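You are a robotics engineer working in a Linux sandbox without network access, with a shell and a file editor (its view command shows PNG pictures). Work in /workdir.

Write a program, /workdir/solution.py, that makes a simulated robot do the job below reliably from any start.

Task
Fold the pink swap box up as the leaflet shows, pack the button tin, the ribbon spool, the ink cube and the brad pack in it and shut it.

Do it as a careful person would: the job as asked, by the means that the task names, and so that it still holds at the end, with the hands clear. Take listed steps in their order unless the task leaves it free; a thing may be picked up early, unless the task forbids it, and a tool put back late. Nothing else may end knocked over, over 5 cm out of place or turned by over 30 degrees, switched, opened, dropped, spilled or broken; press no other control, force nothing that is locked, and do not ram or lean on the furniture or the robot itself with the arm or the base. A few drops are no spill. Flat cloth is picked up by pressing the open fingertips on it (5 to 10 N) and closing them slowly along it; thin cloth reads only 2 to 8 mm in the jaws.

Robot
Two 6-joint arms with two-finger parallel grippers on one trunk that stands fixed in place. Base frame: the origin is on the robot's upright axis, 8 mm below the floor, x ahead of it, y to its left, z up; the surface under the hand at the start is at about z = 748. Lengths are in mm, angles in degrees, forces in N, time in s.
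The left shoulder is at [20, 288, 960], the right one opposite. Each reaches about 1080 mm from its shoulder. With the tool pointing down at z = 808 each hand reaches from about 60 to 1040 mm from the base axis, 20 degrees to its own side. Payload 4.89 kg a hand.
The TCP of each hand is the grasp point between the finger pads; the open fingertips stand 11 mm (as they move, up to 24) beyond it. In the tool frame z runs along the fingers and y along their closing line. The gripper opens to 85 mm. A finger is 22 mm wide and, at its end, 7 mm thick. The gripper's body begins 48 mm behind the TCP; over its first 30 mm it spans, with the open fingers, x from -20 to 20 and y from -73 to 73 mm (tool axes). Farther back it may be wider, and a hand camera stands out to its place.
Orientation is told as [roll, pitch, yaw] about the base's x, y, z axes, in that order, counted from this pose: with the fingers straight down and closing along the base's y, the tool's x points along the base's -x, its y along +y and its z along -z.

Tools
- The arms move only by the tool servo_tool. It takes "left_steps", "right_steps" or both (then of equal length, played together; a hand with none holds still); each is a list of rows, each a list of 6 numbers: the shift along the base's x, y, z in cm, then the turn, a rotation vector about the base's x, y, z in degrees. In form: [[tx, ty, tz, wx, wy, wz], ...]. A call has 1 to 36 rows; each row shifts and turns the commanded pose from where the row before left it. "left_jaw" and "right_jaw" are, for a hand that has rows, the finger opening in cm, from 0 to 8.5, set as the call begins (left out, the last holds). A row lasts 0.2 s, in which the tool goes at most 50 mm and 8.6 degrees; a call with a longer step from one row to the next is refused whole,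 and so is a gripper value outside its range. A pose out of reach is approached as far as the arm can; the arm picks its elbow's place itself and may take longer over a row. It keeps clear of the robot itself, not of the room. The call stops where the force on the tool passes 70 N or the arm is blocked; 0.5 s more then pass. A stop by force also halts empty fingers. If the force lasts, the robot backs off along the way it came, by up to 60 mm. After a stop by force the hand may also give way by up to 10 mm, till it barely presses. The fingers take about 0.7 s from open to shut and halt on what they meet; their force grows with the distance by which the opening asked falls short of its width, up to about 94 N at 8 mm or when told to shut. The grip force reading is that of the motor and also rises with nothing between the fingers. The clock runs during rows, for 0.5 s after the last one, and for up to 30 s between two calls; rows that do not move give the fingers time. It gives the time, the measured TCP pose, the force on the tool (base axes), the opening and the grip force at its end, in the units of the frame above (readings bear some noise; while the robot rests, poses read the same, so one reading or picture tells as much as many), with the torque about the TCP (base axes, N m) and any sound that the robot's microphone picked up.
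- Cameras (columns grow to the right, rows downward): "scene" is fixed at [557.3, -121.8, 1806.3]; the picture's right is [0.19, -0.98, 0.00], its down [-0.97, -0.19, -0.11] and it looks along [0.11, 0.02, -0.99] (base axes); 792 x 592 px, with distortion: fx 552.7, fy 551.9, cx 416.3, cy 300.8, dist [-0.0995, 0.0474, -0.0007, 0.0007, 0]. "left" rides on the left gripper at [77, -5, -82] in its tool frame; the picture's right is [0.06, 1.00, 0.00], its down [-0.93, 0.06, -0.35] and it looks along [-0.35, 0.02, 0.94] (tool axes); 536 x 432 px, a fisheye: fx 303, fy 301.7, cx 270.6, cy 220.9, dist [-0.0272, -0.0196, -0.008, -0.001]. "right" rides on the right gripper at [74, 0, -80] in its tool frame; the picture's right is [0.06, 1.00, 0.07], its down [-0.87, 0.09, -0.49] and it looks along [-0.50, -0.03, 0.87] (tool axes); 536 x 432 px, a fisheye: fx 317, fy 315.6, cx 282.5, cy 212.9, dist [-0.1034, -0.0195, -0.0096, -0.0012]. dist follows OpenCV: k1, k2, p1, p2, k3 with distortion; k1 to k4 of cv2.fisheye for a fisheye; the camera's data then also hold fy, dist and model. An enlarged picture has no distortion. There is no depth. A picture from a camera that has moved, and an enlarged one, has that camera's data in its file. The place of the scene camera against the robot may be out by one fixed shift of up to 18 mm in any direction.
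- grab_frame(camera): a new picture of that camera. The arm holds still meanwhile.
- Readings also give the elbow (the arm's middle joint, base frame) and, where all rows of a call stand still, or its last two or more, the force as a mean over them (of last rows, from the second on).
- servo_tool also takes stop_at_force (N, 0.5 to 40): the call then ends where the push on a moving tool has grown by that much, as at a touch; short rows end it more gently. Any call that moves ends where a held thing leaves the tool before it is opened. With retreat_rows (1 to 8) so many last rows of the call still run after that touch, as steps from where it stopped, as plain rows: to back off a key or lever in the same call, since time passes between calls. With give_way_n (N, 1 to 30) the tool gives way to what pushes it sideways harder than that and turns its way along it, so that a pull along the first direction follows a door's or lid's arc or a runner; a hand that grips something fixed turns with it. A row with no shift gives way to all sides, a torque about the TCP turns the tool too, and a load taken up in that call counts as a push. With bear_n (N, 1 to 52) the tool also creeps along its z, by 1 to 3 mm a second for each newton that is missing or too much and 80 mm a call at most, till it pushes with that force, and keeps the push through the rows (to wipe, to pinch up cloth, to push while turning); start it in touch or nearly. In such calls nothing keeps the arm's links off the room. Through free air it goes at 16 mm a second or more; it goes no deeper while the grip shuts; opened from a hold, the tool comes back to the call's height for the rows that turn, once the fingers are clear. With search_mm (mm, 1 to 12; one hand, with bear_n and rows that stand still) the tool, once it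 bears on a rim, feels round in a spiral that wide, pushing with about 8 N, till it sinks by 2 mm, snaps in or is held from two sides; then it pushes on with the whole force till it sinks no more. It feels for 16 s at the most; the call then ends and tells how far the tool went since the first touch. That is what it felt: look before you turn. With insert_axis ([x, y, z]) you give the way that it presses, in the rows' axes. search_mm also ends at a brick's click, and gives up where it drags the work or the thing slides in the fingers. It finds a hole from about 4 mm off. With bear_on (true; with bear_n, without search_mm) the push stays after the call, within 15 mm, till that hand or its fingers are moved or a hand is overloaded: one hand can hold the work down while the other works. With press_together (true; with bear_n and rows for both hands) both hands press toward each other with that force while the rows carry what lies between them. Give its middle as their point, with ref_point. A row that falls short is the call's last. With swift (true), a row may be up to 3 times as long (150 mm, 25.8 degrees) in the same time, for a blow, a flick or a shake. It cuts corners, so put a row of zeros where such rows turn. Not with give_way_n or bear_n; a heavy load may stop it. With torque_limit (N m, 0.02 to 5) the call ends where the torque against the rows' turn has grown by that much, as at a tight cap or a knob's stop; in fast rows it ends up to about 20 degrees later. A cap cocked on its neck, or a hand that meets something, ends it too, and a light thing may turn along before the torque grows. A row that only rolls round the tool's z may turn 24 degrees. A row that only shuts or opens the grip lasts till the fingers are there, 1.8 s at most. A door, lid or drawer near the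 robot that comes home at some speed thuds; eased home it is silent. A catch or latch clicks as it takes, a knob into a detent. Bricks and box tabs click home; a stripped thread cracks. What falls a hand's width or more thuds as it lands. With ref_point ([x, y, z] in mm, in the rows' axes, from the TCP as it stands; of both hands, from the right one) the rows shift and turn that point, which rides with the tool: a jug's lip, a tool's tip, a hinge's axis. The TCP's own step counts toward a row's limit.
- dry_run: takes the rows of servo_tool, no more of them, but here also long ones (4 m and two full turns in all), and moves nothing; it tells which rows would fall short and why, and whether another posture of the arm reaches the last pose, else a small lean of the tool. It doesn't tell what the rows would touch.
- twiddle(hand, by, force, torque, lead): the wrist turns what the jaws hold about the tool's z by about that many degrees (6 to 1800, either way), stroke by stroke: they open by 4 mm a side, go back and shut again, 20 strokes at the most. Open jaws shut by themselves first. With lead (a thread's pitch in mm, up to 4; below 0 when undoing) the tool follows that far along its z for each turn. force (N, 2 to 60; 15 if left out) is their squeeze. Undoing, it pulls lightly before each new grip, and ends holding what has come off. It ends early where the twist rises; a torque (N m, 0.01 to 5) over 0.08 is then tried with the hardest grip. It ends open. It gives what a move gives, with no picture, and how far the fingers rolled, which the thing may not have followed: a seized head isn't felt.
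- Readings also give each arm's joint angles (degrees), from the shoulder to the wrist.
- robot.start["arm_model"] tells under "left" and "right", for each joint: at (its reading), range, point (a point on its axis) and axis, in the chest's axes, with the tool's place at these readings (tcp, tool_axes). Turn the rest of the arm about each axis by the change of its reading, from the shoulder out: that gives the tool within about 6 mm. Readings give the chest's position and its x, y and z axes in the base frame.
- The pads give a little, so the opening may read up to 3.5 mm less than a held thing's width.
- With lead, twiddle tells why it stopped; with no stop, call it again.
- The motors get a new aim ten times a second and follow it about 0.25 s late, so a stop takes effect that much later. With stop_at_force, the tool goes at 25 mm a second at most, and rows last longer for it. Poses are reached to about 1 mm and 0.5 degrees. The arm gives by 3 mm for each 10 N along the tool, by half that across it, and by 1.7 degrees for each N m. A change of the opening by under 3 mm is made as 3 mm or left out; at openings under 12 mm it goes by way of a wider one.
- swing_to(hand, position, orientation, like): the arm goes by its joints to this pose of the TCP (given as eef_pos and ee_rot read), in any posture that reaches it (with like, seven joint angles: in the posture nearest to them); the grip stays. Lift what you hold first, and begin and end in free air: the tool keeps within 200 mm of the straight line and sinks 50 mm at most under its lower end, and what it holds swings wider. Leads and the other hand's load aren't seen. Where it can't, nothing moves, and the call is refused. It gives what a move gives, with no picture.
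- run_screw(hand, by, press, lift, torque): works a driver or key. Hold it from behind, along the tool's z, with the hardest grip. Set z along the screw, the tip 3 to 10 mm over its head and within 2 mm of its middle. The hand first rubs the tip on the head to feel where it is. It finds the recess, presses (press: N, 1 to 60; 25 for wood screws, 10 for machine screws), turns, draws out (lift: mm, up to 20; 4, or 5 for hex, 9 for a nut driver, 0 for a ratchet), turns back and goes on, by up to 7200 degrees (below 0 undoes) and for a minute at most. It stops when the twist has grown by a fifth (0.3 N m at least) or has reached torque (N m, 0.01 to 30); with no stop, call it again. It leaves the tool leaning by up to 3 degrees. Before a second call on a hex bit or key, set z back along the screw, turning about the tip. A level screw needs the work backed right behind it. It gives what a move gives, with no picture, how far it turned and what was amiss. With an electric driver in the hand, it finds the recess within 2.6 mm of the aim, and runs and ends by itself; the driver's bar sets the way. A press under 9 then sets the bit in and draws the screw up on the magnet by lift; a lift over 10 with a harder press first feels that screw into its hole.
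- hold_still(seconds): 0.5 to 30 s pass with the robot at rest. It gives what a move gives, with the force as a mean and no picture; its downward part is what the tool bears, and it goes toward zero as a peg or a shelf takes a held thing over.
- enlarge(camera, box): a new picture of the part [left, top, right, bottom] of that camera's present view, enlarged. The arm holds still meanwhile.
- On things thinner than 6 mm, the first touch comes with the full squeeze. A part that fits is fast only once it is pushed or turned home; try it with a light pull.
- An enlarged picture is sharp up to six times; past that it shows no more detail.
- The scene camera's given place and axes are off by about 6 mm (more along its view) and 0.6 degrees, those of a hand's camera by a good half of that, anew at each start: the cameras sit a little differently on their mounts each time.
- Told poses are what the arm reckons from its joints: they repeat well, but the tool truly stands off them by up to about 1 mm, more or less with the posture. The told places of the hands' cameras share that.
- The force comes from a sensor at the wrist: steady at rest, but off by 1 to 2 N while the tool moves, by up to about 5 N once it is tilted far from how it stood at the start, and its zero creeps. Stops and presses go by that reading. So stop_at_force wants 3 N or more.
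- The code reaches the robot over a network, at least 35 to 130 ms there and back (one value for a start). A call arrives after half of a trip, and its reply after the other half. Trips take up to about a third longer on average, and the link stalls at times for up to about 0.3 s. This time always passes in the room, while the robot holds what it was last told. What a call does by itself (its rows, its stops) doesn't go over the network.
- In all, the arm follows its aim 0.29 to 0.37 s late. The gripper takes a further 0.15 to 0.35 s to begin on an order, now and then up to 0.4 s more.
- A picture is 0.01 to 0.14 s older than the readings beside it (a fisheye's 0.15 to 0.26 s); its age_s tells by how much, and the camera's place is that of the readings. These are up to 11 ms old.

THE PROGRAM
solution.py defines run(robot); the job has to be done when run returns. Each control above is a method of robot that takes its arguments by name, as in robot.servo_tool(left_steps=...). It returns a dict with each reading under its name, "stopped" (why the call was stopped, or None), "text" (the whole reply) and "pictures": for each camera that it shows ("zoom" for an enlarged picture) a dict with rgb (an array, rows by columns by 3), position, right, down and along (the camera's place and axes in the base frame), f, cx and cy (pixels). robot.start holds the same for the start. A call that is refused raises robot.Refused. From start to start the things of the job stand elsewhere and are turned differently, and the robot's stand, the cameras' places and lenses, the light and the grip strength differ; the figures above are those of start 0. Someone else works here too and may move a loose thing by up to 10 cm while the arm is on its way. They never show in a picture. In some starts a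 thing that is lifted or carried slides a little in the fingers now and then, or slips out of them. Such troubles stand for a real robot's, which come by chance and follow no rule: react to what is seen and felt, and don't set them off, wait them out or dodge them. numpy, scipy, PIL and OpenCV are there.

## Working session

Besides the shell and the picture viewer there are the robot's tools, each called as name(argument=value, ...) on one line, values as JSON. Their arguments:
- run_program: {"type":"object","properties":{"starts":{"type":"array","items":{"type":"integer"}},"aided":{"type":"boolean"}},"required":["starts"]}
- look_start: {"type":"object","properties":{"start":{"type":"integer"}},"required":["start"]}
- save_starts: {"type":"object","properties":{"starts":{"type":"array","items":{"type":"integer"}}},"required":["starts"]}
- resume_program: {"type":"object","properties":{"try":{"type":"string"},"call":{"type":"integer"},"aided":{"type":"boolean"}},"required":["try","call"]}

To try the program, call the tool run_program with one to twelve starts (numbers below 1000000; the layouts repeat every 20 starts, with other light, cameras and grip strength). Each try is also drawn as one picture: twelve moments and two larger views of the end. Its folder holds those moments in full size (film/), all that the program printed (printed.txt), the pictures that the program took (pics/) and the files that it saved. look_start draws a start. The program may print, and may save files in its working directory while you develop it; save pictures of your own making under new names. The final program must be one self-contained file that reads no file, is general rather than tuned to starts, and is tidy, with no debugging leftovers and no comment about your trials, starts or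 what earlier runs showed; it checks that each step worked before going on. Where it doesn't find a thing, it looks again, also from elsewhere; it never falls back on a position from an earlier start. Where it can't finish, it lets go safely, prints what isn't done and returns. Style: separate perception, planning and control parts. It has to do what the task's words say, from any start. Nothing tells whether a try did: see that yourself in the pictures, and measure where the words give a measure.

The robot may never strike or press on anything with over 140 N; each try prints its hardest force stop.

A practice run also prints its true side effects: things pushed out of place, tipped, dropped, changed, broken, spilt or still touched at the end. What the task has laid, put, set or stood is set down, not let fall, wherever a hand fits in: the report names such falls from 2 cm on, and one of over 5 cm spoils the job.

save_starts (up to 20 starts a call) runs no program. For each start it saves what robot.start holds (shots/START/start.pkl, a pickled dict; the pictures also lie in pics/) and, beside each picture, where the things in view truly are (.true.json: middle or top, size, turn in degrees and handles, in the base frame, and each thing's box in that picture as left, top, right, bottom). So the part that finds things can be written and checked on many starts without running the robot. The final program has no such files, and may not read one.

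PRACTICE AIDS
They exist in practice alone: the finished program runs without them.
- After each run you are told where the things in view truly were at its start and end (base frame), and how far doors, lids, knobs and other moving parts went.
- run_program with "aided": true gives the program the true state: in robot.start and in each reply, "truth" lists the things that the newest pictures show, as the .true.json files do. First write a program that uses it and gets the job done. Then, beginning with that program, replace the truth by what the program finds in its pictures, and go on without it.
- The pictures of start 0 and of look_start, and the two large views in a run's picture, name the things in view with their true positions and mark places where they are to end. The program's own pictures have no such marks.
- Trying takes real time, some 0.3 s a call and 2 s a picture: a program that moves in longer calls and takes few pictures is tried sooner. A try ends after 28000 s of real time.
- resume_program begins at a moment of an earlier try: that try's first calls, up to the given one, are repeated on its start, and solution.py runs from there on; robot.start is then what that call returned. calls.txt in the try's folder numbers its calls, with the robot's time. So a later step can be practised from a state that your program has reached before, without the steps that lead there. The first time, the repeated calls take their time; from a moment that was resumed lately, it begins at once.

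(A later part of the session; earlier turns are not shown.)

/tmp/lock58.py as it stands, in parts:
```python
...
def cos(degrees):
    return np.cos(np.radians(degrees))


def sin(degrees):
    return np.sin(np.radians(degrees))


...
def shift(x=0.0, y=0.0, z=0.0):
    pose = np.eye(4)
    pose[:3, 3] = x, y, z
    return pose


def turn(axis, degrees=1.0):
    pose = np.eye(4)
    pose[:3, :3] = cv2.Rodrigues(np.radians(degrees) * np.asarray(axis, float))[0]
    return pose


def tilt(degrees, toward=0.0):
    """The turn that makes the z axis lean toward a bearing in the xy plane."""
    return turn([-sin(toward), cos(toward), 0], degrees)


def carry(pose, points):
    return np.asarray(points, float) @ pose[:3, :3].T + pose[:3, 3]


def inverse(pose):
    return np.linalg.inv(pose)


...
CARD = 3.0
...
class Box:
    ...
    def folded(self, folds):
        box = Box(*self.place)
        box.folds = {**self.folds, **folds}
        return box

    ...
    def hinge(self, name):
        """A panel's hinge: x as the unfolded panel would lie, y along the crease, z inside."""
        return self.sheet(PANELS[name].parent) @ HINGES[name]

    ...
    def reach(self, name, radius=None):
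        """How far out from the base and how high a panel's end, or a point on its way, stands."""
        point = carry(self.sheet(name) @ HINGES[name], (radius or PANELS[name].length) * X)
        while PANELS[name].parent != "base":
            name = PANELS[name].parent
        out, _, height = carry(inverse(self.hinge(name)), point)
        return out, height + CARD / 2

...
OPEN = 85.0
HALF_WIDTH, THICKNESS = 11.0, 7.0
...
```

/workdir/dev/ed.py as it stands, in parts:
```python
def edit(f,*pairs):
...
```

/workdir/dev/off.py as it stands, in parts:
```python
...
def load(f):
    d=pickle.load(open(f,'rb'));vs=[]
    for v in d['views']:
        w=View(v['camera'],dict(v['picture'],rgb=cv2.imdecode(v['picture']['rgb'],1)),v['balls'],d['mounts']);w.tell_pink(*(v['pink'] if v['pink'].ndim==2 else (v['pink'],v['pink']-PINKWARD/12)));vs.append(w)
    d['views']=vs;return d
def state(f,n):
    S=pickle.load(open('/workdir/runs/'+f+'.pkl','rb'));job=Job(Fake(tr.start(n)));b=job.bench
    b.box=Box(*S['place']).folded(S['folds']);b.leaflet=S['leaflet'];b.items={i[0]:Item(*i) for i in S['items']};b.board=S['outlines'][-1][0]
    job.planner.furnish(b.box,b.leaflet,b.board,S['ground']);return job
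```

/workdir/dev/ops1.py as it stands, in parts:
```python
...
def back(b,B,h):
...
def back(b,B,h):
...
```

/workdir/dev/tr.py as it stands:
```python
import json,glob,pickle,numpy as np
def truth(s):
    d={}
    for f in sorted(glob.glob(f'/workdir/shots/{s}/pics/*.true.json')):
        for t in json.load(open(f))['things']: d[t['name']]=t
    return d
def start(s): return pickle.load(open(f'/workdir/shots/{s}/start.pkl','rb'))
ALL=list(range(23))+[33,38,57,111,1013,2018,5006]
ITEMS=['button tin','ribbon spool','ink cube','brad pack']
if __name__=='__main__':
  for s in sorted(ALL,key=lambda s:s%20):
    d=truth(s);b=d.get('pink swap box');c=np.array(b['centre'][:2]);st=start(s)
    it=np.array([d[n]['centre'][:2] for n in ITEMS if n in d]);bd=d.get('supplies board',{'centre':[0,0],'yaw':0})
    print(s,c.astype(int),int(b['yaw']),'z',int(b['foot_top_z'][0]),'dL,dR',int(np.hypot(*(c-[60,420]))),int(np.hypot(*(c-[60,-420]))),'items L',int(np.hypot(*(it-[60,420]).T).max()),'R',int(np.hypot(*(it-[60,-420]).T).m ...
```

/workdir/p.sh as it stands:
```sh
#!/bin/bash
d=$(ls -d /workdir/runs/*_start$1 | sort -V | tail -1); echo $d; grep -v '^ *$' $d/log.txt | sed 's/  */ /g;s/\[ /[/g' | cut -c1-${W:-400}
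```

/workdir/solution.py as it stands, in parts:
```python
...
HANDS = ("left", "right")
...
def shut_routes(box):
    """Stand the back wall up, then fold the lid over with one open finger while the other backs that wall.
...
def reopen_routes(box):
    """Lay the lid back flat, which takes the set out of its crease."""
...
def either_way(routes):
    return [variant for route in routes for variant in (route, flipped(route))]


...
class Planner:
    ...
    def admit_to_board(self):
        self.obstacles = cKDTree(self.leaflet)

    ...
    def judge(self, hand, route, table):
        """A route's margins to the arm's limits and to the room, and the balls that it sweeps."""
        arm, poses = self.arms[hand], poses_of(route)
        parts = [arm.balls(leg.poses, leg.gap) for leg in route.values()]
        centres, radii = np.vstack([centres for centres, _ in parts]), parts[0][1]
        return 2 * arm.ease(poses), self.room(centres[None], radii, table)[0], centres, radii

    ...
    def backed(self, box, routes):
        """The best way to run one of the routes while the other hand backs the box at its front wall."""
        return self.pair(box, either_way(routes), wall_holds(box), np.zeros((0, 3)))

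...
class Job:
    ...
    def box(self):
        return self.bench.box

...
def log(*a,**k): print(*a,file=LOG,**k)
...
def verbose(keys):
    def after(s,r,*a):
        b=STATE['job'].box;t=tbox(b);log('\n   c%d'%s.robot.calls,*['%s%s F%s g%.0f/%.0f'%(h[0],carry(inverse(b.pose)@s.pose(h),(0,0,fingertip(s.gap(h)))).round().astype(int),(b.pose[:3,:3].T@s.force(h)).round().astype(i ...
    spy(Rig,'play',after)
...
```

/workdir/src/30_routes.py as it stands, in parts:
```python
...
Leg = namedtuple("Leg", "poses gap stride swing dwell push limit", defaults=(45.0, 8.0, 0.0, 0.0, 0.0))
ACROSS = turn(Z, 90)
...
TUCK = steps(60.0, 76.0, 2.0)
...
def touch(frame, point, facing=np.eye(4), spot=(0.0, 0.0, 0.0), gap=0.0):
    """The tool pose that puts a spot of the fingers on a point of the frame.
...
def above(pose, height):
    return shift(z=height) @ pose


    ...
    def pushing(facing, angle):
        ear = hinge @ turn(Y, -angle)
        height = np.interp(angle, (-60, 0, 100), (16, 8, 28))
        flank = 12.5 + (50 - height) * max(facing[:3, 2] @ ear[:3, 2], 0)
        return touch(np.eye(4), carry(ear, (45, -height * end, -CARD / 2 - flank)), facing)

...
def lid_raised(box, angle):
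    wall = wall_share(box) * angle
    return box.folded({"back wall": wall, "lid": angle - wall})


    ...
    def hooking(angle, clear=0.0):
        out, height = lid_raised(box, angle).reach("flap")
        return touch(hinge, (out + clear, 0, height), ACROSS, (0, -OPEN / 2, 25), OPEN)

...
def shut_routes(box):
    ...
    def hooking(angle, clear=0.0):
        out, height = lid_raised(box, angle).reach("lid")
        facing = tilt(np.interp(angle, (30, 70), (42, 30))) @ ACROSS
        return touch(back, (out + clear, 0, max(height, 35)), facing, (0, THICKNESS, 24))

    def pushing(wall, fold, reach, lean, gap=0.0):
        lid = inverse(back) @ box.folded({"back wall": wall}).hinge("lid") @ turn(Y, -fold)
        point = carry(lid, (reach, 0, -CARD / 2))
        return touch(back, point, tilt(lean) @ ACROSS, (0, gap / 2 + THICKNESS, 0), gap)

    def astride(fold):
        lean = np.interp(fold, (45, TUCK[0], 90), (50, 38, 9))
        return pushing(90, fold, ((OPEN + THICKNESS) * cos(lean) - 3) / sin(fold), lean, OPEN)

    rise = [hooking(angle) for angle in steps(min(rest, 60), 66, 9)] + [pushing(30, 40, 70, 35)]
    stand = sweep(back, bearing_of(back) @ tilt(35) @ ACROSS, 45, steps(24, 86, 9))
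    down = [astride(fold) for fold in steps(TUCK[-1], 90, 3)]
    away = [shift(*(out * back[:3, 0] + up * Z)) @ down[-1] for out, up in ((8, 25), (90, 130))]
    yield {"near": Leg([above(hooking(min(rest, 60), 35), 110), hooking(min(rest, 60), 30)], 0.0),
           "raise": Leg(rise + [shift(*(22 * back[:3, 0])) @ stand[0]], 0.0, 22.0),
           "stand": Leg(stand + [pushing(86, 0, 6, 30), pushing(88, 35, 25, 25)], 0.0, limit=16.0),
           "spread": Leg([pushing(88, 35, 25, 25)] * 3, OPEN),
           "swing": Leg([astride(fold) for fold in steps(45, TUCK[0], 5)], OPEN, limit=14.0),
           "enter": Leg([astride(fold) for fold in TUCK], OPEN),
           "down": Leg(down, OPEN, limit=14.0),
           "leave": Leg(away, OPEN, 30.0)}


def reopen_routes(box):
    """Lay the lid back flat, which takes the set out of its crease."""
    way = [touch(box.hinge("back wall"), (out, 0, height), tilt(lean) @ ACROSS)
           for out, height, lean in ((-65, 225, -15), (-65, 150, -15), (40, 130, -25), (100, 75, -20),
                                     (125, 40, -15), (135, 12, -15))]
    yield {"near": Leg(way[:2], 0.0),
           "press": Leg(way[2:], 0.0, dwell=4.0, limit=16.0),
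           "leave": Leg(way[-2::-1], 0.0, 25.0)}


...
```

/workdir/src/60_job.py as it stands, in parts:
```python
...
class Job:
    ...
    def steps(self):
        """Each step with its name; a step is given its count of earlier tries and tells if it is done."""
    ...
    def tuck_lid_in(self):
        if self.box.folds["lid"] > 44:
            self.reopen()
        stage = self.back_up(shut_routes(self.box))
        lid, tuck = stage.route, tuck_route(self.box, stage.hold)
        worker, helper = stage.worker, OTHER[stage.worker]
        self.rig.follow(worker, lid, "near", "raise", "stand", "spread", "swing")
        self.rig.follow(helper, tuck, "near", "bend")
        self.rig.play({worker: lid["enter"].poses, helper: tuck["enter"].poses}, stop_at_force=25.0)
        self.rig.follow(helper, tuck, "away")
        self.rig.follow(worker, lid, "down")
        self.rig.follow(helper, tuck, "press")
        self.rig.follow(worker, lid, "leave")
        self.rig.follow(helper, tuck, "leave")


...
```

```bash
cd /workdir && cat src/50_rig.py src/55_eyes.py
```

```text
# ======================================================================================
# Control: the robot
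# ======================================================================================

class Rig:
    """Moves the hands through poses and keeps the newest readings."""

    ROWS = 36
    GIVE = 0.4
    CLEAR = 280.0

    def __init__(self, robot):
        self.robot, self.now, self.heard = robot, robot.start, ""
        self.arms = {hand: Arm(hand, robot.start) for hand in HANDS}
        self.aims = {hand: self.pose(hand) for hand in HANDS}

    def pose(self, hand):
        pose = shift(*self.now[hand + "_eef_pos"])
        pose[:3, :3] = Rotation.from_euler("xyz", self.now[hand + "_ee_rot"], degrees=True).as_matrix()
        return pose @ DOWN

    def force(self, hand):
        return np.array(self.now[hand + "_ft_force"], float)

    def gap(self, hand):
        return float(self.now[hand + "_opening"])

    def balls(self):
        parts = [self.arms[hand].balls(self.pose(hand), self.gap(hand)) for hand in HANDS]
        return np.vstack([centres for centres, _ in parts]), np.hstack([radii for _, radii in parts])

    def note(self, reply):
        self.now = reply
        self.heard += "".join(line for line in reply["text"].splitlines() if "heard" in line)

    def wait(self, seconds):
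        self.note(self.robot.hold_still(seconds=seconds))

    def play(self, tracks, jaws=None, **options):
        """Run one row for each pose."""
        jaws = {hand + "_jaw": gap / 10 for hand, gap in (jaws or {}).items()}
        count = max(map(len, tracks.values()))
        tracks = {hand: track + track[-1:] * (count - len(track)) for hand, track in tracks.items()}
        done = 0
        while done < count:
            part = {hand: [self.aims[hand]] + track[done:done + self.ROWS]
                    for hand, track in tracks.items()}
            rows = {hand + "_steps": [[*(move / 10).tolist(), *spin.tolist()]
                                      for move, spin in map(difference, poses, poses[1:])]
                    for hand, poses in part.items()}
            self.note(self.robot.servo_tool(**rows, **jaws, **options))
            stopped, short = self.now["stopped"], "out of reach" in self.now["text"]
            if stopped or short:
                return self.recover(stopped, {hand: track[done:] for hand, track in tracks.items()})
            self.aims.update({hand: poses[-1] for hand, poses in part.items()})
            done += self.ROWS

    def recover(self, stopped, tracks):
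        """A call also ends when a panel slips off the fingers; then the rest of it is still run."""
        rest = {hand: [self.aims[hand]] for hand in HANDS}
        for hand in HANDS:
            load = self.force(hand) * (np.linalg.norm(self.force(hand)) > 8)
            self.aims[hand] = shift(*(-self.GIVE * load)) @ self.pose(hand)
        if "left the tool" not in self.now["text"]:
            raise Blocked(stopped or "a pose was out of reach")
        row = re.search(r"stopped in row (\d+)", self.now["text"])
        for hand, track in tracks.items():
            rest[hand] = track[min(int(row[1]) if row else self.ROWS, len(track)) - 1:]
        self.move(rest)

    def move(self, paths, jaws=None, stride=45.0, swing=8.0, **options):
        """Lead each hand through its poses, by at most stride mm and swing degrees a row."""
        tracks = {}
        for hand, path in paths.items():
            tracks[hand] = []
            for start, end in zip([self.aims[hand], *path], path):
                move, spin = difference(start, end)
                count = int(max(np.linalg.norm(move) / stride, np.linalg.norm(spin) / swing)) + 1
                for k in np.arange(1, count + 1) / count:
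                    pose = turn(spin, k) @ start
                    pose[:3, 3] = start[:3, 3] + k * move
                    tracks[hand].append(pose)
        self.play(tracks, jaws, **options)

    def travel(self, goals, jaws=None, swift=True):
        """Go through free air, then take the measured poses as the commanded ones."""
        stride, swing = (70.0, 16.0) if swift else (40.0, 7.0)
        tracks = {}
        for hand, goal in goals.items():
            way = [self.aims[hand]] + self.arms[hand].glide(self.aims[hand], goal, 12)
            longest = np.linalg.norm(list(map(difference, way, way[1:])), axis=-1).max(axis=0)
            count = int(12 * (longest / (stride, swing)).max()) + 1
            tracks[hand] = self.arms[hand].glide(self.aims[hand], goal, count) + [goal]
        if len(tracks) == 2:
            _, lag = stagger(self.arms, {hand: [self.aims[hand]] + tracks[hand] for hand in HANDS})
            tracks = {hand: [self.aims[hand]] * delay + tracks[hand] for hand, delay in zip(HANDS, (-lag, lag))}
        self.play(tracks, jaws, **({"swift": True} if swift else {}))
        for hand in goals:
            self.aims[hand] = self.pose(hand)

    def jaws(self, hand, gap, rows=2):
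        self.play({hand: [self.aims[hand]] * rows}, {hand: gap})

    def feel(self, hand, way, unloaded, push):
        """Inch along a way till the hand pushes about as hard as wanted; gives the shift made."""
        start = self.aims[hand]
        for _ in range(2):
            missing = push - (unloaded - self.force(hand)) @ way
            if abs(missing) > 1.5:
                self.move({hand: [shift(*(way * np.clip(0.6 * missing, -2, 2))) @ self.aims[hand]] * 2})
        if (unloaded - self.force(hand)) @ way < 1.0:
            self.move({hand: [start]})
        return (self.aims[hand] - start)[:3, 3]

    def follow(self, hand, route, *names):
        """Run the named legs of a route, or all of them."""
        offset = np.zeros(3)
        for leg in (route[name] for name in names or route):
            start, unloaded = self.aims[hand], self.force(hand)
            poses = [shift(*offset) @ pose for pose in leg.poses]
            guard = {"stop_at_force": leg.limit} if leg.limit else {}
            self.move({hand: poses}, {hand: leg.gap}, leg.stride, leg.swing, **guard)
            if leg.push:
                offset += self.feel(hand, unit((poses[-1] - start)[:3, 3]), unloaded, leg.push)
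            if leg.dwell:
                self.wait(leg.dwell)

    def press(self, hand, pose, force):
        """Come down on something and bear on it by the arm's own springiness."""
        unloaded, depth = self.force(hand), self.GIVE * force
        self.move({hand: [above(pose, height) for height in (8, 3, -2, -depth / 2, -depth, -depth)]}, {hand: 0.0})
        for _ in range(2):
            missing = force - (self.force(hand) - unloaded)[2]
            if missing > 0.2 * force:
                depth += 1.2 * self.GIVE * min(missing, force / 2)
                self.move({hand: [above(pose, -depth)] * 2})
        if not 0.4 * force < (self.force(hand) - unloaded)[2] < force + 25:
            raise Blocked("the holding hand did not meet the card where it was seen")

    def tow(self, hand, way, force):
        """Follow a way as much higher or lower as keeps up an upward pull; gives its true end."""
        unloaded, lift = self.force(hand), self.GIVE * force
        for pose in way + way[-1:]:
            self.move({hand: [above(pose, lift)] * 2}, stride=8.0)
            lift += self.GIVE * np.clip(force - (unloaded - self.force(hand))[2], -10, force)
        return above(way[-1], lift - self.GIVE * force)

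    def relax(self, hand, force):
        """Bear on only lightly."""
        depth = self.pose(hand)[2, 3] - self.aims[hand][2, 3]
        self.move({hand: [above(self.aims[hand], depth - self.GIVE * force)]})

    def lower(self, hand, pose, force):
        """Go slowly toward a pose; tells whether a touch ended the move."""
        try:
            self.play({hand: [pose]}, stop_at_force=force)
        except Blocked:
            return True
        return False

    def holding(self, hand):
        return self.now[hand + "_grasp_force"] > 8.0

    def grip(self, hand, width):
        """Narrow the jaws step by step, so that they squeeze no harder than they need to."""
        for gap in np.arange(width + 1.5, width - 9, -3.1):
            self.jaws(hand, gap, 3)
            if self.holding(hand):
                return
        raise Blocked("the fingers closed on nothing")

    def retrace(self, hand, way):
        """Go back along the part of a way that the hand has come."""
        reached = np.linalg.norm((np.array(way) - self.aims[hand])[:, :3, 3], axis=1).argmin()
        self.move({hand: way[reached::-1]})

    def set_down(self, hand, pose):
        """Lower what the hand holds till it stands, let go and draw the fingers off it."""
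        if not self.holding(hand):
            raise Blocked("the thing slipped out of the fingers")
        self.move({hand: [above(pose, 14)]}, stride=20.0)
        self.lower(hand, above(pose, -5), 4.0)
        self.jaws(hand, self.gap(hand) + 8, 3)
        self.move({hand: [behind(pose, 20), behind(pose, 65)]})

    def withdraw(self, table, hands=HANDS):
        """Let go of any card, back off and rise; a hand that pins the box down goes last."""
        for hand in sorted(hands, key=lambda hand: self.force(hand)[2]):
            height = self.aims[hand][2, 3] - table
            if height < self.CLEAR:
                with contextlib.suppress(Blocked):
                    self.jaws(hand, OPEN if height > 120 else min(self.gap(hand) + 14, OPEN), 3)
                    clear = behind(self.aims[hand], 90)
                    self.move({hand: [clear, above(clear, max(table + self.CLEAR - clear[2, 3], 0))]}, stride=25.0)


class Eyes:
    """Takes pictures, and keeps what has been learnt of each camera's mount and colour cast."""

    def __init__(self, rig):
        self.rig, pictures = rig, rig.now["pictures"]
        self.mounts = {camera: np.zeros(6) for camera in pictures}
        self.colours = {camera: np.array([(0.3, 0.05), (0.0, -0.2)], np.float32) for camera in pictures}
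        self.first = {camera: self.view(camera, picture) for camera, picture in pictures.items()}
        self.first_poses = {hand: rig.pose(hand) for hand in HANDS}

    def view(self, camera, picture):
        view = View(camera, picture, self.rig.balls(), self.mounts)
        view.tell_pink(*self.colours[camera])
        return view

    def grab(self, camera, points=None):
        """A new picture, enlarged round the points if any are given and they are in sight."""
        if points is not None:
            first = self.first[camera]
            if camera in HANDS:
                points = carry(self.first_poses[camera] @ inverse(self.rig.pose(camera)), points)
            pixels = np.clip(first.project(points), 0, first.clear.shape[::-1]).astype(int)
            if np.ptp(pixels, axis=0).min() > 60:
                box = [*pixels.min(axis=0).tolist(), *pixels.max(axis=0).tolist()]
                return self.view(camera, self.rig.robot.enlarge(camera=camera, box=box)["pictures"]["zoom"])
        return self.view(camera, self.rig.robot.grab_frame(camera=camera)["pictures"][camera])

    def learn_colours(self, box, views):
        """Learn how the flat box and the table round it look in each camera."""
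        card, grid = box.points(), level_grid(box.place[:3], 400, 15).reshape(-1, 3)
        table = grid[np.abs(outside(hull(card), grid) - 30) < 20]
        for camera, colours in self.colours.items():
            own = [view for view in views if view.camera == camera]
            for index, points in enumerate((card, table)):
                samples = np.vstack([view.sample(view.chroma, points)[view.shows(points)] for view in own])
                if len(samples) > 50:
                    colours[index] = np.median(samples, axis=0)
            for view in own:
                view.tell_pink(*colours)
```

```bash
cd /workdir && cat > dev/t_shut.py <<'E'
exec(open('/workdir/dev/off.py').read())
import sys
def last_state(d):
    fs=sorted(glob.glob('/workdir/runs/%s/state_*.pkl'%d),key=lambda f:int(f.split('_')[-1][:-4]))
    for f in fs:
        if pickle.load(open(f,'rb'))['step']==17: return f[len('/workdir/runs/'):-4]
for d in sys.argv[1:]:
    n=int(d.split('start')[1]);f=last_state(d)
    try: job=state(f,n)
    except Exception: job=state(f,n%20)
    P=job.planner;P.admit_to_board();box=job.box
    print(f,box.place.round(),box.folds['back wall'].round(),box.folds['lid'].round(),'score',round(P.backed(box,shut_routes(box)).score),'reopen',round(P.backed(box,reopen_routes(box)).score))
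    for i,route in enumerate(either_way(shut_routes(box))):
        for hand in HANDS:
            print('  ',i,hand,*['%s %d/%d'%(k,*P.judge(hand,{k:leg},box.place[2])[:2]) for k,leg in route.items()])
E
python3 dev/t_shut.py 062_start36 062_start29 062_start39 062_start45 062_start58 061_start57 061_start28; grep -n "def shut_routes" -A32 runs/062_start36/solution.py
```

```text
062_start36/state_335 [613. -34. 744. -48.] 9.0 14.0 score -75 reopen 36
   0 left near -69/94 raise 12/101 stand 52/125 spread 52/135 swing 62/129 enter 45/135 down 33/143 leave 34/133
   0 right near -547/149 raise -446/141 stand -112/141 spread 63/151 swing -91/150 enter 22/150 down 100/151 leave 66/151
   1 left near -69/94 raise 12/101 stand 88/125 spread 102/135 swing 67/129 enter 82/135 down 105/143 leave 120/133
   1 right near -547/149 raise -446/141 stand -112/141 spread 63/151 swing -91/150 enter 22/150 down 100/151 leave 66/151
062_start29/state_348 [472.  39. 744. 288.] 18.0 18.0 score -25 reopen 35
   0 left near -20/108 raise 70/122 stand 96/131 spread 96/131 swing 95/132 enter 90/133 down 80/134 leave 81/125
   0 right near -334/108 raise -223/141 stand 52/141 spread 113/148 swing 62/149 enter 100/148 down 127/147 leave 113/147
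   1 left near -20/108 raise 70/122 stand 107/131 spread 115/131 swing 95/132 enter 103/133 down 110/134 leave 113/125
   1 right near -334/108 raise -223/141 stand 52/141 spread 113/148 swing 62/149 enter 100/148 down 127/147 leave 113/147
062_start39/state_329 [597. -78. 737. 233.] 22.0 14.0 score -62 reopen 36
   0 left near -622/147 raise -515/141 stand -230/141 spread -43/147 swing -210/147 enter -94/147 down 58/147 leave -30/147
   0 right near -56/101 raise 44/111 stand 98/141 spread 109/151 swing 82/144 enter 93/150 down 111/157 leave 129/150
   1 left near -622/147 raise -515/141 stand -230/141 spread -43/147 swing -210/147 enter -94/147 down 58/147 leave -30/147
   1 right near -56/101 raise 44/111 stand 77/141 spread 77/151 swing 82/144 enter 70/150 down 59/157 leave 60/150
062_start45/state_369 [526. -30. 749. 339.] 28.0 9.0 score 35 reopen 36
   0 left near 55/53 raise 24/66 stand -2/107 spread -2/120 swing 4/112 enter -12/120 down -100/131 leave -100/115
   0 right near -312/114 raise -198/130 stand 64/141 spread 102/145 swing 72/143 enter 98/144 down 88/146 leave 89/145
   1 left near 76/53 raise 74/66 stand 75/107 spread 94/120 swing 47/112 enter 69/120 down 98/131 leave 116/115
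   1 right near -312/114 raise -198/130 stand 64/141 spread 118/145 swing 72/143 enter 106/144 down 119/146 leave 117/145
062_start58/state_427 [715.  87. 731. 169.] 16.0 26.0 score 36 reopen 0
   0 left near -140/135 raise -49/141 stand 80/141 spread 97/239 swing 54/212 enter 73/238 down 100/241 leave 102/240
   0 right near 67/71 raise 68/85 stand 78/119 spread 99/136 swing 53/127 enter 76/136 down 105/148 leave 120/131
   1 left near -140/135 raise -49/141 stand 24/141 spread 24/239 swing 33/212 enter 16/238 down 5/241 leave 7/240
   1 right near -3/71 raise 5/85 stand 29/119 spread 41/136 swing 45/127 enter 45/136 down 47/148 leave 39/131
061_start57/state_342 [638. 303. 729. 314.] 22.0 27.0 score -69 reopen 36
   0 left near -63/189 raise 49/141 stand 103/141 spread 103/259 swing 99/212 enter 98/250 down 88/273 leave 89/265
   0 right near -936/140 raise -830/140 stand -617/140 spread -428/140 swing -597/140 enter -481/140 down -325/140 leave -406/140
   1 left near -63/189 raise 49/141 stand 106/141 spread 118/259 swing 99/212 enter 106/250 down 119/273 leave 126/265
   1 right near -936/140 raise -830/140 stand -617/140 spread -428/140 swing -597/140 enter -481/140 down -325/140 leave -406/140
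061_start28/state_345 [ 582. -105.  749.   71.] 25.0 23.0 score 36 reopen 36
   0 left near 50/95 raise 56/134 stand 77/139 spread 101/142 swing 91/140 enter 98/142 down 114/144 leave 116/139
   0 right near 16/106 raise 26/127 stand 51/141 spread 64/142 swing 63/146 enter 69/145 down 71/138 leave 62/116
   1 left near 50/95 raise 56/134 stand 77/139 spread 101/142 swing 91/140 enter 98/142 down 114/144 leave 116/139
   1 right near 65/106 raise 64/127 stand 66/141 spread 77/142 swing 63/146 enter 74/145 down 83/138 leave 92/116
1103:def shut_routes(box):
1104-    """Swing the lid over with one open finger, so that the other comes to stand behind the back wall.
1105-
1106-    The wings pass over the back ears only while that wall stands. So the finger first pushes close
1107-    above the lid's crease, which brings the wall up ahead of the lid.
1108-    """
1109-    back, rest = box.hinge("back wall"), box.folds["back wall"] + box.folds["lid"]
1110-
1111-    def hooking(angle, clear=0.0):
1112-        out, height = lid_raised(box, angle).reach("lid")
1113-        return touch(back, (out + clear, 0, height), tilt(15) @ ACROSS, (0, OPEN / 2 + 12, 24), OPEN)
1114-
1115-    def pushing(wall, fold, reach, lean):
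1116-        lid = inverse(back) @ box.folded({"back wall": wall}).hinge("lid") @ turn(Y, -fold)
1117-        point = carry(lid, (reach, 0, -CARD / 2))
1118-        return touch(back, point, tilt(lean) @ ACROSS, (0, OPEN / 2 + THICKNESS, 0), OPEN)
1119-
1120-    def astride(fold):
1121-        lean = np.interp(fold, (45, TUCK[0], 90), (50, 38, 9))
1122-        return pushing(90, fold, ((OPEN + THICKNESS) * cos(lean) - 3) / sin(fold), lean)
1123-
1124-    wall = 90 * wall_share(box)
1125-    low = wall, 90 - wall, max(60 - PANELS["back wall"].length * sin(wall), 18), 28
1126-    rise = [hooking(angle) for angle in steps(min(rest, 75), 80, 9)] + [pushing(wall, 82 - wall, 80, 28)]
1127-    over = [pushing(*state) for state in np.linspace(low, (88, 42, low[2] + 14, 28), 7)]
1128-    down = [astride(fold) for fold in steps(TUCK[-1], 90, 3)]
1129-    away = [shift(*(out * back[:3, 0] + up * Z)) @ down[-1] for out, up in ((8, 25), (90, 130))]
1130-    yield {"near": Leg([above(hooking(rest, 18), 110), hooking(rest, 18)], OPEN),
1131-           "raise": Leg(rise + over[:1], OPEN, 22.0),
1132-           "swing": Leg(over + [astride(fold) for fold in steps(45, TUCK[0], 5)], OPEN, limit=16.0),
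1133-           "enter": Leg([astride(fold) for fold in TUCK], OPEN),
1134-           "down": Leg(down, OPEN, limit=18.0),
1135-           "leave": Leg(away, OPEN, 30.0)}
```

```bash
cd /workdir && cat dev/ed.py && python3 - <<'E'
exec(open('dev/ed.py').read())
edit('30',('''        facing = tilt(np.interp(angle, (30, 70), (42, 30))) @ ACROSS
        return touch(back, (out + clear, 0, max(height, 35)), facing, (0, THICKNESS, 24))
''','''        return touch(back, (out + clear, 0, max(height, 55)), tilt(15) @ ACROSS, (0, OPEN / 2 + 12, 24), OPEN)
'''),
('''    rise = [hooking(angle) for angle in steps(min(rest, 60), 66, 9)] + [pushing(30, 40, 70, 35)]
''','''    rise = [hooking(angle) for angle in steps(min(rest, 70), 75, 9)] + [pushing(30, 47, 90, 28, OPEN)]
'''),
('''    yield {"near": Leg([above(hooking(min(rest, 60), 35), 110), hooking(min(rest, 60), 30)], 0.0),
           "raise": Leg(rise + [shift(*(22 * back[:3, 0])) @ stand[0]], 0.0, 22.0),
''','''    yield {"near": Leg([above(hooking(rest, 18), 110), hooking(rest, 18)], OPEN),
           "raise": Leg(rise, OPEN, 22.0),
           "dive": Leg([pushing(30, 40, 70, 35), shift(*(22 * back[:3, 0])) @ stand[0]], 0.0, 12.0),
'''))
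edit('60',('"near", "raise", "stand", "spread", "swing"','"near", "raise", "dive", "stand", "spread", "swing"'))
E
python3 dev/t_shut.py 062_start36 062_start29 062_start39 062_start45 062_start58 061_start57 061_start28 | grep score
cat > dev/x_shut.py <<'E'
def slow_swing(job):
    R=job.rig;_f=R.follow
    def follow(h,route,*names):
        if 'swing' in names:
            _f(h,route,'near','raise');P=route['dive'].poses
            for part in (P[:1],P[1:]): _f(h,{'r':route['dive']._replace(poses=part)},'r')
            P=route['stand'].poses
            for part in (P[:2],P[2:4],P[4:6],P[6:-2],P[-2:]): _f(h,{'s':route['stand']._replace(poses=part)},'s')
            _f(h,route,'spread');_f(h,{'w':route['swing']},'w')
        else: _f(h,route,*names)
    R.follow=follow
E
cat dev/aid.py | head -90; cat dev/res.py
```

```text
def edit(f,*pairs):
    import glob
    f,=glob.glob('/workdir/src/'+f+'*') if '/' not in f else [f]
    s=open(f).read()
    for p in pairs:
        if len(p)==2:
            assert s.count(p[0])==1,(s.count(p[0]),p[0]);s=s.replace(*p)
        else:
            assert s.count(p[0])==1,(s.count(p[0]),p[0]);i=s.index(p[0]);j=s.index(p[1],i) if p[1] else len(s);s=s[:i]+p[2]+s[j:]
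    open(f,'w').write(s)
062_start36/state_335 [613. -34. 744. -48.] 9.0 14.0 score 35 reopen 36
062_start29/state_348 [472.  39. 744. 288.] 18.0 18.0 score 36 reopen 35
062_start39/state_329 [597. -78. 737. 233.] 22.0 14.0 score 36 reopen 36
062_start45/state_369 [526. -30. 749. 339.] 28.0 9.0 score 35 reopen 36
062_start58/state_427 [715.  87. 731. 169.] 16.0 26.0 score 36 reopen 0
061_start57/state_342 [638. 303. 729. 314.] 22.0 27.0 score 36 reopen 36
061_start28/state_345 [ 582. -105.  749.   71.] 25.0 23.0 score 36 reopen 36
import time,pickle
np.set_printoptions(precision=1,suppress=True,linewidth=200)
TN={'lid flap':'flap','left lid wing':'left wing','right lid wing':'right wing'}
SHORT={n:''.join(w[0] for w in n.split()) for n in PANELS}
PIV={'back wall':(0,81.5),'front wall':(0,-81.5),'left side':(-91.5,0),'right side':(91.5,0)}
def true_box(tr,z0=None,prev=None):
    A=[];B=[];folds={};y0=None
    for x in tr:
        n=x['name'][14:]
        if x['name']=='pink swap box':A.append((0,0));B.append(x['centre'][:2]);zz=x['foot_top_z'][0];y0=x['yaw'];tl=x['tilt']
        elif n in PIV:A.append(PIV[n]);B.append(x['pivot'][:2])
        if 'moves' in x: folds[TN.get(n,n)]=x['now']
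    if y0 is None:
        b=prev.folded(folds);b.seen=folds;b.tilt=-1;return b
    A=np.array(A,float)@[1,1j];B=np.array(B,float)@[1,1j]
    a=np.angle(np.sum((B-B.mean())*np.conj(A-A.mean()))+3300*np.exp(1j*np.radians(y0)));c=B.mean()-A.mean()*np.exp(1j*a)
    b=Box(c.real,c.imag,zz if z0 is None else z0,np.degrees(a))
    if prev: b.folds.update(prev.folds)
    b.folds.update(folds);b.seen=folds;b.tilt=tl
    return b
def show(b,keys=None):
    return '%s t%g '%(b.place,getattr(b,'tilt',0))+' '.join('%s=%.0f'%(SHORT[n],v) for n,v in b.folds.items() if n in getattr(b,'seen',b.folds) and (keys is None or SHORT[n] in keys.split()))
def zoom(robot,P,half,name):
    c=robot.start.setdefault('pictures',{}).get('scene')
    if c is None: c=robot.start['pictures']['scene']=robot.grab_frame(camera='scene')['pictures']['scene']
    d=np.array(P)-c['position'];z=d@c['along'];u=c['f']*(d@c['right'])/z+c['cx'];v=c['f']*(d@c['down'])/z+c['cy'];k=half*c['f']/z
    r=robot.enlarge(camera='scene',box=[int(max(0,u-k*4/3)),int(max(0,v-k)),int(min(792,u+k*4/3)),int(min(592,v+k))])
    cv2.imwrite(name+'.jpg',r['pictures']['zoom']['rgb'][...,::-1]);return r
def snap(robot,cam,name):
    r=robot.grab_frame(camera=cam);cv2.imwrite(name+'.jpg',r['pictures'][cam]['rgb'][...,::-1]);return r
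def patch_start(robot):
    rg=[[-170,170],[-95,112],[0,0],[2,164],[-66,273],[-170,170],[-175,175]]
    robot.start.setdefault('arm_model',{'left':{'point':[[60,420,0]],'range':rg},'right':{'point':[[60,-420,0]],'range':rg}})
import base64
def resume(robot):
    S=pickle.loads(base64.b64decode(SAVED));patch_start(robot)
    robot.start['pictures']={c:dict(p,rgb=np.zeros(p['rgb'],'uint8')) for c,p in S['first'].items()}
    job=STATE['job']=Job(Spy(robot));b=job.bench;e=b.eyes;STATE['step']=S['step']
    e.mounts.update(S['mounts']);e.colours={c:p if p.ndim==2 else np.array([p,p-PINKWARD/12]) for c,p in S['pinks'].items()};e.first_poses=S['poses'];b.box=Box(*S['place']).folded(S['folds']);b.leaflet=S['leaflet'];b.items={i[0]:Item(*i) for i in S['items']}
    b.board=S['outlines'][-1][0];job.planner.furnish(b.box,b.leaflet,b.board,S['ground']);job.unsure=[];b.settled=S.get('settled',set(TRAY) if S['step']>10 else set());job.sides=S.get('sides',SIDES)
    job.todo=list(job.steps())[S['step']:];return job
def verbose(keys):
    def after(s,r,*a):
        b=STATE['job'].box;t=tbox(b);log('\n   c%d'%s.robot.calls,*['%s%s F%s g%.0f/%.0f'%(h[0],carry(inverse(b.pose)@s.pose(h),(0,0,fingertip(s.gap(h)))).round().astype(int),(b.pose[:3,:3].T@s.force(h)).round().astype(int),s.gap(h),s.now[h+'_grasp_force']) for h in a[0]],t and show(t,keys).split(']')[1],s.heard,end='')
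    spy(Rig,'play',after)
def run(robot):
    try: main(resume(robot))
    except Exception:
        import traceback;log(traceback.format_exc()[-700:])
```

```bash
cd /workdir && cat dev/x_shut.py - <<'E' | ./rs.sh 062_start36/state_335
def main(job):
    verbose('bw l f lw rw');slow_swing(job);log('done',job.todo[0][1](0))
E
tail -3 solution.py
```

```text
    R.follow=follow
def main(job):
    verbose('bw l f lw rw');slow_swing(job);log('done',job.todo[0][1](0))
```

resume_program(try="062_start36", call=335, aided=true)

```text
start 36: the program ran to its end; ended at 660 s after 22 calls; force stops 0; side effects: swap lid is still touched; swap flap is still touched; picture: runs/065_start36/film.png
truly, at the start (base frame, mm): pink swap box middle [544.0, -21.0, 746.0], turned 28.0 degrees; button tin middle [603.0, -308.0, 760.0], turned 95.0 degrees; pink swap box inside top [544.0, -20.0, 747.0], turned 28.0 degrees; ribbon spool middle [573.0, -399.0, 760.0], turned 170.0 degrees; ink cube middle [519.0, -333.0, 759.0], turned 42.0 degrees; brad pack middle [638.0, -360.0, 758.0], turned -157.0 degrees; pink swap box back wall middle [493.0, 73.0, 746.0], turned to -0.0 degrees (shut 90.0, open 0.0); pink swap box right side middle [647.0, 34.0, 746.0], turned to -0.0 degrees (shut 90.0, open 0.0); pink swap box right back ear middle [596.0, 128.0, 746.0], turned to 0.0 degrees (shut 90.0, open 0.0); pink swap box front wall middle [595.0, -115.0, 746.0], turned to -0.0 degrees (shut 90.0, open 0.0); pink swap box left side middle [442.0, -77.0, 746.0], turned to 0.0 degrees (shut 90.0, open 0.0); pink swap box right front ear middle [698.0, -60.0, 746.0], turned to -0.0 degrees (shut 90.0, open 0.0); pink swap box wall top middle [609.0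, -140.0, 746.0], turned to -0.0 degrees (shut 90.0, open 0.0); pink swap box left back ear middle [391.0, 16.0, 746.0], turned to 0.0 degrees (shut 90.0, open 0.0); pink swap box lid middle [445.0, 162.0, 746.0], turned to -0.0 degrees (shut 90.0, open 0.0); pink swap box inner wall middle [622.0, -165.0, 746.0], turned to 0.0 degrees (shut 90.0, open 0.0)
truly, at the end (base frame, mm): pink swap box middle [570.0, -76.0, 746.0], turned -54.0 degrees; button tin middle [514.0, -82.0, 757.0], turned 41.0 degrees; pink swap box inside top [571.0, -75.0, 747.0], turned -54.0 degrees; ribbon spool middle [549.0, -54.0, 758.0], turned 179.0 degrees; ink cube middle [547.0, -138.0, 756.0], turned 36.0 degrees; brad pack middle [614.0, -88.0, 756.0], turned -144.0 degrees; pink swap box back wall middle [645.0, -21.0, 768.0], turned to 62.4 degrees (shut 90.0, open 0.0); pink swap box lid middle [622.0, -38.0, 855.0], turned to 59.5 degrees (shut 90.0, open 0.0); pink swap box wall top middle [507.0, -123.0, 796.0], turned to 90.8 degrees (shut 90.0, open 0.0); pink swap box lid flap middle [580.0, -69.0, 903.0], turned to 113.9 degrees (shut 90.0, open 0.0); pink swap box left back ear middle [596.0, 21.0, 770.0], turned to 88.8 degrees (shut 90.0, open 0.0); pink swap box inner wall middle [510.0, -121.0, 771.0], turned to 88.4 degrees (shut 90.0, open 0.0); pink swap box right lid wing middle [657.0, -117.0, 848.0], turned to 97.3 degrees (shut 90.0, open 0.0); pink swap box right side middle [624.0, -150.0, 771.0], turned to 90.8 degrees (shut 90.0, open 0.0); pink swap box front wall middle [504.0, -125.0, 771.0], turned to 89.4 degrees (shut 90.0, open 0.0); pink swap box right front ear middle [543.0, -173.0, 770.0], turned to 89.6 degrees (shut 90.0, open 0.0)
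truly, parts that move: pink swap box back wall turns from 90 (shut) to 0 (open) degrees: -0 at the start, -0 to 91.1 on the way, 62.4 at the end; pink swap box right side turns from 90 (shut) to 0 (open) degrees: -0 at the start, -0 to 91 on the way, 90.8 at the end; pink swap box right back ear turns from 90 (shut) to 0 (open) degrees: 0 at the start, 0 to 106.7 on the way, 88.4 at the end; pink swap box front wall turns from 90 (shut) to 0 (open) degrees: -0 at the start, -0 to 90.5 on the way, 89.4 at the end; pink swap box left side turns from 90 (shut) to 0 (open) degrees: 0 at the start, 0 to 90.8 on the way, 90.8 at the end; pink swap box right front ear turns from 90 (shut) to 0 (open) degrees: -0 at the start, -0 to 89.6 on the way, 89.6 at the end; pink swap box wall top turns from 90 (shut) to 0 (open) degrees: -0 at the start, -0 to 91.7 on the way, 90.8 at the end; pink swap box left back ear turns from 90 (shut) to 0 (open) degrees: 0 at the start, 0 to 107.3 on the way, 88.8 at the end
```

```bash
cd /workdir && W=1500 ./p.sh 36
```

```text
/workdir/runs/065_start36
 c1 l[-193 21 284] F[0 1 0] g85/0 r[26 -191 284] F[-1 1 0] g85/0 t0 bw=10 l=13 lw=96 
 L1 0.86 fw=90 wt=90 iw=90 bw=9 l=14 f=61 ls=90 rs=90 lfe=90 rfe=90 lbe=87 rbe=87 lw=97 rw=96
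 c5 l[0 336 145] F[-1 1 0] g85/0 r[20 -140 150] F[-2 1 0] g0/65 t0 l=13 f=60 lw=96 rw=97 gl 1.0 0.85
 c8 r[20 -82 52] F[-2 0 0] g0/65 t0 l=13 f=60 rw=97 
 c9 l[0 336 34] F[0 2 1] g85/0 t0 l=13 f=71 lw=96 rw=97 
 c10 l[0 194 118] F[-2 9 56] g86/3 t0 l=83 f=64 lw=96 rw=97 l:near+raise [-2 9 56] t0 l=83 f=64 
 c11 l[0 157 88] F[-1 2 0] g0/53 t0 bw=27 l=53 f=64 lw=96 rw=97 l:r [-1 2 0] t0 bw=27 l=53 f=64 
 c12 l[0 151 14] F[-1 1 0] g0/65 t0 bw=28 l=50 lw=96 rw=97 l:r [-1 1 0] t0 bw=28 l=50 lbe=88 rbe=87 
 c13 l[1 127 20] F[-1 2 -1] g0/65 t0 bw=42 l=46 lw=96 rw=97 l:s [-1 2 -1] t0 bw=42 l=46 lbe=88 rbe=88 
 c14 l[0 117 30] F[-1 3 -1] g0/65 t1 bw=56 l=41 lw=96 rw=97 l:s [-1 3 -1] t1 bw=56 l=41 lbe=88 rbe=88 
 c15 l[0 107 39] F[-1 3 -1] g0/65 t1 bw=70 l=41 lw=96 rw=97 l:s [-1 3 -1] t1 bw=70 l=41 lbe=89 rbe=89 
 c16 l[0 93 42] F[-1 4 -1] g0/66 t1 bw=85 l=41 f=64 l:s [-1 4 -1] t1 bw=85 l=41 f=64 lbe=89 rbe=89 
 c17 l[0 83 72] F[-1 14 2] g0/65 t12 bw=91 l=40 f=64 l:s [-1 14 2] t12 bw=91 l=40 f=64 lbe=92 rbe=92 
 c18 l[0 87 87] F[-2 14 8] g84/0 t24 bw=91 l=36 f=63 l:spread [-2 14 8] t24 bw=91 l=36 f=63 lbe=107 rbe=107 
 c19 l[0 53 63] F[-1 1 0] g85/1 t0 bw=68 l=57 rw=97 l:w [-1 1 0] t0 bw=68 l=57 lbe=88 rbe=89 
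 c20 r[21 -71 131] F[-1 -1 -1] g0/65 t0 bw=65 l=55 f=63 lw=96 rw=97 
 c21 r[20 -56 98] F[-2 -1 0] g0/65 t0 bw=60 l=61 f=108 lw=96 rw=97 r:near+bend [-2 -1 0] t0 bw=60 l=61 f=108 lbe=88 rbe=88 
 c22 l[1 52 68] F[-1 3 0] g85/0 r[21 -64 66] F[-2 0 0] g0/66 t0 bw=62 l=60 f=114 rw=97 top_at_force=25.0)
 ~~~~~~~~~~~~~^^^^^^^^^^^^^^^^^^^^^^^^^^^^^^^^^^^^^^^^^^^^^^^^^^^^^^^^^^^^^^^^^^^^^^^^^^^^^^^
 File "solution.py", line 2313, in g
 try: r=f(s,*a,**k)
 ~^^^^^^^^^^
 File "solution.py", line 1567, in play
 return self.recover(stopped, {hand: track[done:] for hand, track in tracks.items()})
 ~~~~~~~~~~~~^^^^^^^^^^^^^^^^^^^^^^^^^^^^^^^^^^^^^^^^^^^^^^^^^^^^^^^^^^^^^^^^^
 File "solution.py", line 1578, in recover
 raise Blocked(stopped or "a pose was out of reach")
<run_path>.Blocked: stopped in row 9 (left hand): the force on the tool changed by as much as was asked; the commanded pose now lies on the row's line, as far along as the tool got
```

```bash
cd /workdir && python3 - <<'E'
exec(open('dev/ed.py').read())
edit('30',('def shut_routes(box):','def reopen_routes','''def shut_routes(box):
    """Stand the back wall up, then fold the lid over with one open finger while the other backs that wall.

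    The wings pass over the back ears only if the wall leads. So the lid is lifted just enough for
    the fingers to get down behind it; they push at its foot, and only then spread over the crease.
    """
    back, rest = box.hinge("back wall"), box.folds["back wall"] + box.folds["lid"]

    def hooking(angle, clear=0.0):
        out, height = lid_raised(box, angle).reach("lid")
        lean, depth = (np.interp(angle, (35, 70), ends) for ends in ((15, 28), (24, 60)))
        return touch(back, (out + clear, 0, max(height, 55)), tilt(lean) @ ACROSS, (0, OPEN / 2 + 12, depth), OPEN)

    def pushing(wall, fold, reach, lean, gap=0.0):
        lid = inverse(back) @ box.folded({"back wall": wall}).hinge("lid") @ turn(Y, -fold)
        point = carry(lid, (reach, 0, -CARD / 2))
        return touch(back, point, tilt(lean) @ ACROSS, (0, gap / 2 + THICKNESS, 0), gap)

    def astride(fold, gap=OPEN):
        lean = np.interp(fold, (45, TUCK[0], 90), (50, 38, 9)) - (OPEN - gap) / 10
        return pushing(90, fold, ((gap + THICKNESS) * cos(lean) - 3) / sin(fold), lean, gap)

    stand = [pushing(wall, 40, 10, 32 + wall / 10) for wall in steps(26, 86, 9)]
    gaps = steps(0, OPEN, 30)[1:]
    spread = stand[-1:] + [shift(*(2 * back[:3, 0])) @ astride(45, gap) for gap in gaps]
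    down = [astride(fold) for fold in steps(TUCK[-1], 90, 3)]
    away = [shift(*(out * back[:3, 0] + up * Z)) @ down[-1] for out, up in ((8, 25), (90, 130))]
    yield {"near": Leg([above(hooking(rest, 25), 110), hooking(rest, 25)], OPEN),
           "raise": Leg([hooking(angle) for angle in steps(min(rest, 60), 66, 9)], OPEN, 22.0),
           "dive": Leg([pushing(30, 40, 70, 35), shift(*(20 * back[:3, 0])) @ stand[0]], 0.0, 12.0),
           "stand": Leg(stand, 0.0, limit=16.0),
           **{f"spread to {gap:.0f}": Leg([start] * 3 + [end], gap, 10.0)
              for gap, start, end in zip(gaps, spread, spread[1:])},
           "swing": Leg([astride(fold) for fold in steps(50, TUCK[0], 5)], OPEN, limit=14.0),
           "enter": Leg([astride(fold) for fold in TUCK], OPEN),
           "down": Leg(down, OPEN, limit=14.0),
           "leave": Leg(away, OPEN, 30.0)}


'''))
edit('60',('self.rig.follow(worker, lid, "near", "raise", "dive", "stand", "spread", "swing")','self.rig.follow(worker, lid, *itertools.takewhile("enter".__ne__, lid))'))
E
python3 dev/t_shut.py 062_start36 062_start29 062_start39 062_start45 062_start58 061_start57 061_start28 | grep score
cat > dev/x_shut.py <<'E'
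def slow_swing(job):
    R=job.rig;_f=R.follow
    def follow(h,route,*names):
        if 'swing' in names:
            _f(h,route,'near')
            for k,n in (('raise',2),('dive',1),('stand',2)):
                P=route[k].poses
                for i in range(0,len(P),n): _f(h,{'r':route[k]._replace(poses=P[i:i+n])},'r')
            _f(h,route,*names[4:])
        else: _f(h,route,*names)
    R.follow=follow
E
cat dev/x_shut.py - <<'E' | ./rs.sh 062_start36/state_335
def main(job):
    verbose('bw l f lw rw lbe');slow_swing(job);log('done',job.todo[0][1](0))
E
```

```text
062_start36/state_335 [613. -34. 744. -48.] 9.0 14.0 score 35 reopen 36
062_start29/state_348 [472.  39. 744. 288.] 18.0 18.0 score 36 reopen 35
062_start39/state_329 [597. -78. 737. 233.] 22.0 14.0 score 36 reopen 36
062_start45/state_369 [526. -30. 749. 339.] 28.0 9.0 score 35 reopen 36
062_start58/state_427 [715.  87. 731. 169.] 16.0 26.0 score 36 reopen 0
061_start57/state_342 [638. 303. 729. 314.] 22.0 27.0 score 28 reopen 36
061_start28/state_345 [ 582. -105.  749.   71.] 25.0 23.0 score 36 reopen 36
```

resume_program(try="062_start36", call=335, aided=true)

```text
start 36: the program ran to its end; ended at 677 s after 35 calls; force stops 0; side effects: none; picture: runs/066_start36/film.png
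truly, at the start (base frame, mm): pink swap box middle [544.0, -21.0, 746.0], turned 28.0 degrees; button tin middle [603.0, -308.0, 760.0], turned 95.0 degrees; pink swap box inside top [544.0, -20.0, 747.0], turned 28.0 degrees; ribbon spool middle [573.0, -399.0, 760.0], turned 170.0 degrees; ink cube middle [519.0, -333.0, 759.0], turned 42.0 degrees; brad pack middle [638.0, -360.0, 758.0], turned -157.0 degrees; pink swap box back wall middle [493.0, 73.0, 746.0], turned to -0.0 degrees (shut 90.0, open 0.0); pink swap box right side middle [647.0, 34.0, 746.0], turned to -0.0 degrees (shut 90.0, open 0.0); pink swap box right back ear middle [596.0, 128.0, 746.0], turned to 0.0 degrees (shut 90.0, open 0.0); pink swap box front wall middle [595.0, -115.0, 746.0], turned to -0.0 degrees (shut 90.0, open 0.0); pink swap box left side middle [442.0, -77.0, 746.0], turned to 0.0 degrees (shut 90.0, open 0.0); pink swap box right front ear middle [698.0, -60.0, 746.0], turned to -0.0 degrees (shut 90.0, open 0.0); pink swap box wall top middle [609.0, -140.0, 746.0], turned to -0.0 degrees (shut 90.0, open 0.0); pink swap box left back ear middle [391.0, 16.0, 746.0], turned to 0.0 degrees (shut 90.0, open 0.0); pink swap box lid middle [445.0, 162.0, 746.0], turned to -0.0 degrees (shut 90.0, open 0.0); pink swap box inner wall middle [622.0, -165.0, 746.0], turned to 0.0 degrees (shut 90.0, open 0.0)
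truly, at the end (base frame, mm): pink swap box middle [614.0, -34.0, 746.0], turned -47.0 degrees; button tin middle [575.0, -33.0, 757.0], turned 48.0 degrees; pink swap box inside top [616.0, -33.0, 747.0], turned -47.0 degrees; ribbon spool middle [620.0, 12.0, 758.0], turned -177.0 degrees; ink cube middle [616.0, -82.0, 756.0], turned 43.0 degrees; brad pack middle [663.0, -37.0, 756.0], turned -137.0 degrees; pink swap box wall top middle [557.0, -87.0, 796.0], turned to 91.6 degrees (shut 90.0, open 0.0); pink swap box left lid wing middle [560.0, 32.0, 773.0], turned to 95.5 degrees (shut 90.0, open 0.0); pink swap box left side middle [552.0, 33.0, 771.0], turned to 90.8 degrees (shut 90.0, open 0.0); pink swap box front wall middle [554.0, -90.0, 771.0], turned to 89.4 degrees (shut 90.0, open 0.0); pink swap box inner wall middle [559.0, -85.0, 771.0], turned to 87.6 degrees (shut 90.0, open 0.0); pink swap box lid flap middle [563.0, -82.0, 769.0], turned to 85.0 degrees (shut 90.0, open 0.0); pink swap box left back ear middle [629.0, 66.0, 770.0], turned to 89.5 degrees (shut 90.0, open 0.0); pink swap box left front ear middle [515.0, -42.0, 770.0], turned to 89.6 degrees (shut 90.0, open 0.0); pink swap box lid middle [619.0, -29.0, 793.0], turned to 94.7 degrees (shut 90.0, open 0.0); pink swap box back wall middle [675.0, 22.0, 771.0], turned to 87.6 degrees (shut 90.0, open 0.0)
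truly, parts that move: pink swap box back wall turns from 90 (shut) to 0 (open) degrees: -0 at the start, -0 to 89.4 on the way, 87.6 at the end; pink swap box right side turns from 90 (shut) to 0 (open) degrees: -0 at the start, -0 to 91 on the way, 91 at the end; pink swap box right back ear turns from 90 (shut) to 0 (open) degrees: 0 at the start, 0 to 89.6 on the way, 89.5 at the end; pink swap box front wall turns from 90 (shut) to 0 (open) degrees: -0 at the start, -0 to 90.1 on the way, 89.4 at the end; pink swap box left side turns from 90 (shut) to 0 (open) degrees: 0 at the start, 0 to 90.8 on the way, 90.8 at the end; pink swap box right front ear turns from 90 (shut) to 0 (open) degrees: -0 at the start, -0 to -0 on the way, -0 at the end; pink swap box wall top turns from 90 (shut) to 0 (open) degrees: -0 at the start, -0 to 91.7 on the way, 91.6 at the end; pink swap box left back ear turns from 90 (shut) to 0 (open) degrees: 0 at the start, 0 to 89.6 on the way, 89.5 at the end
```

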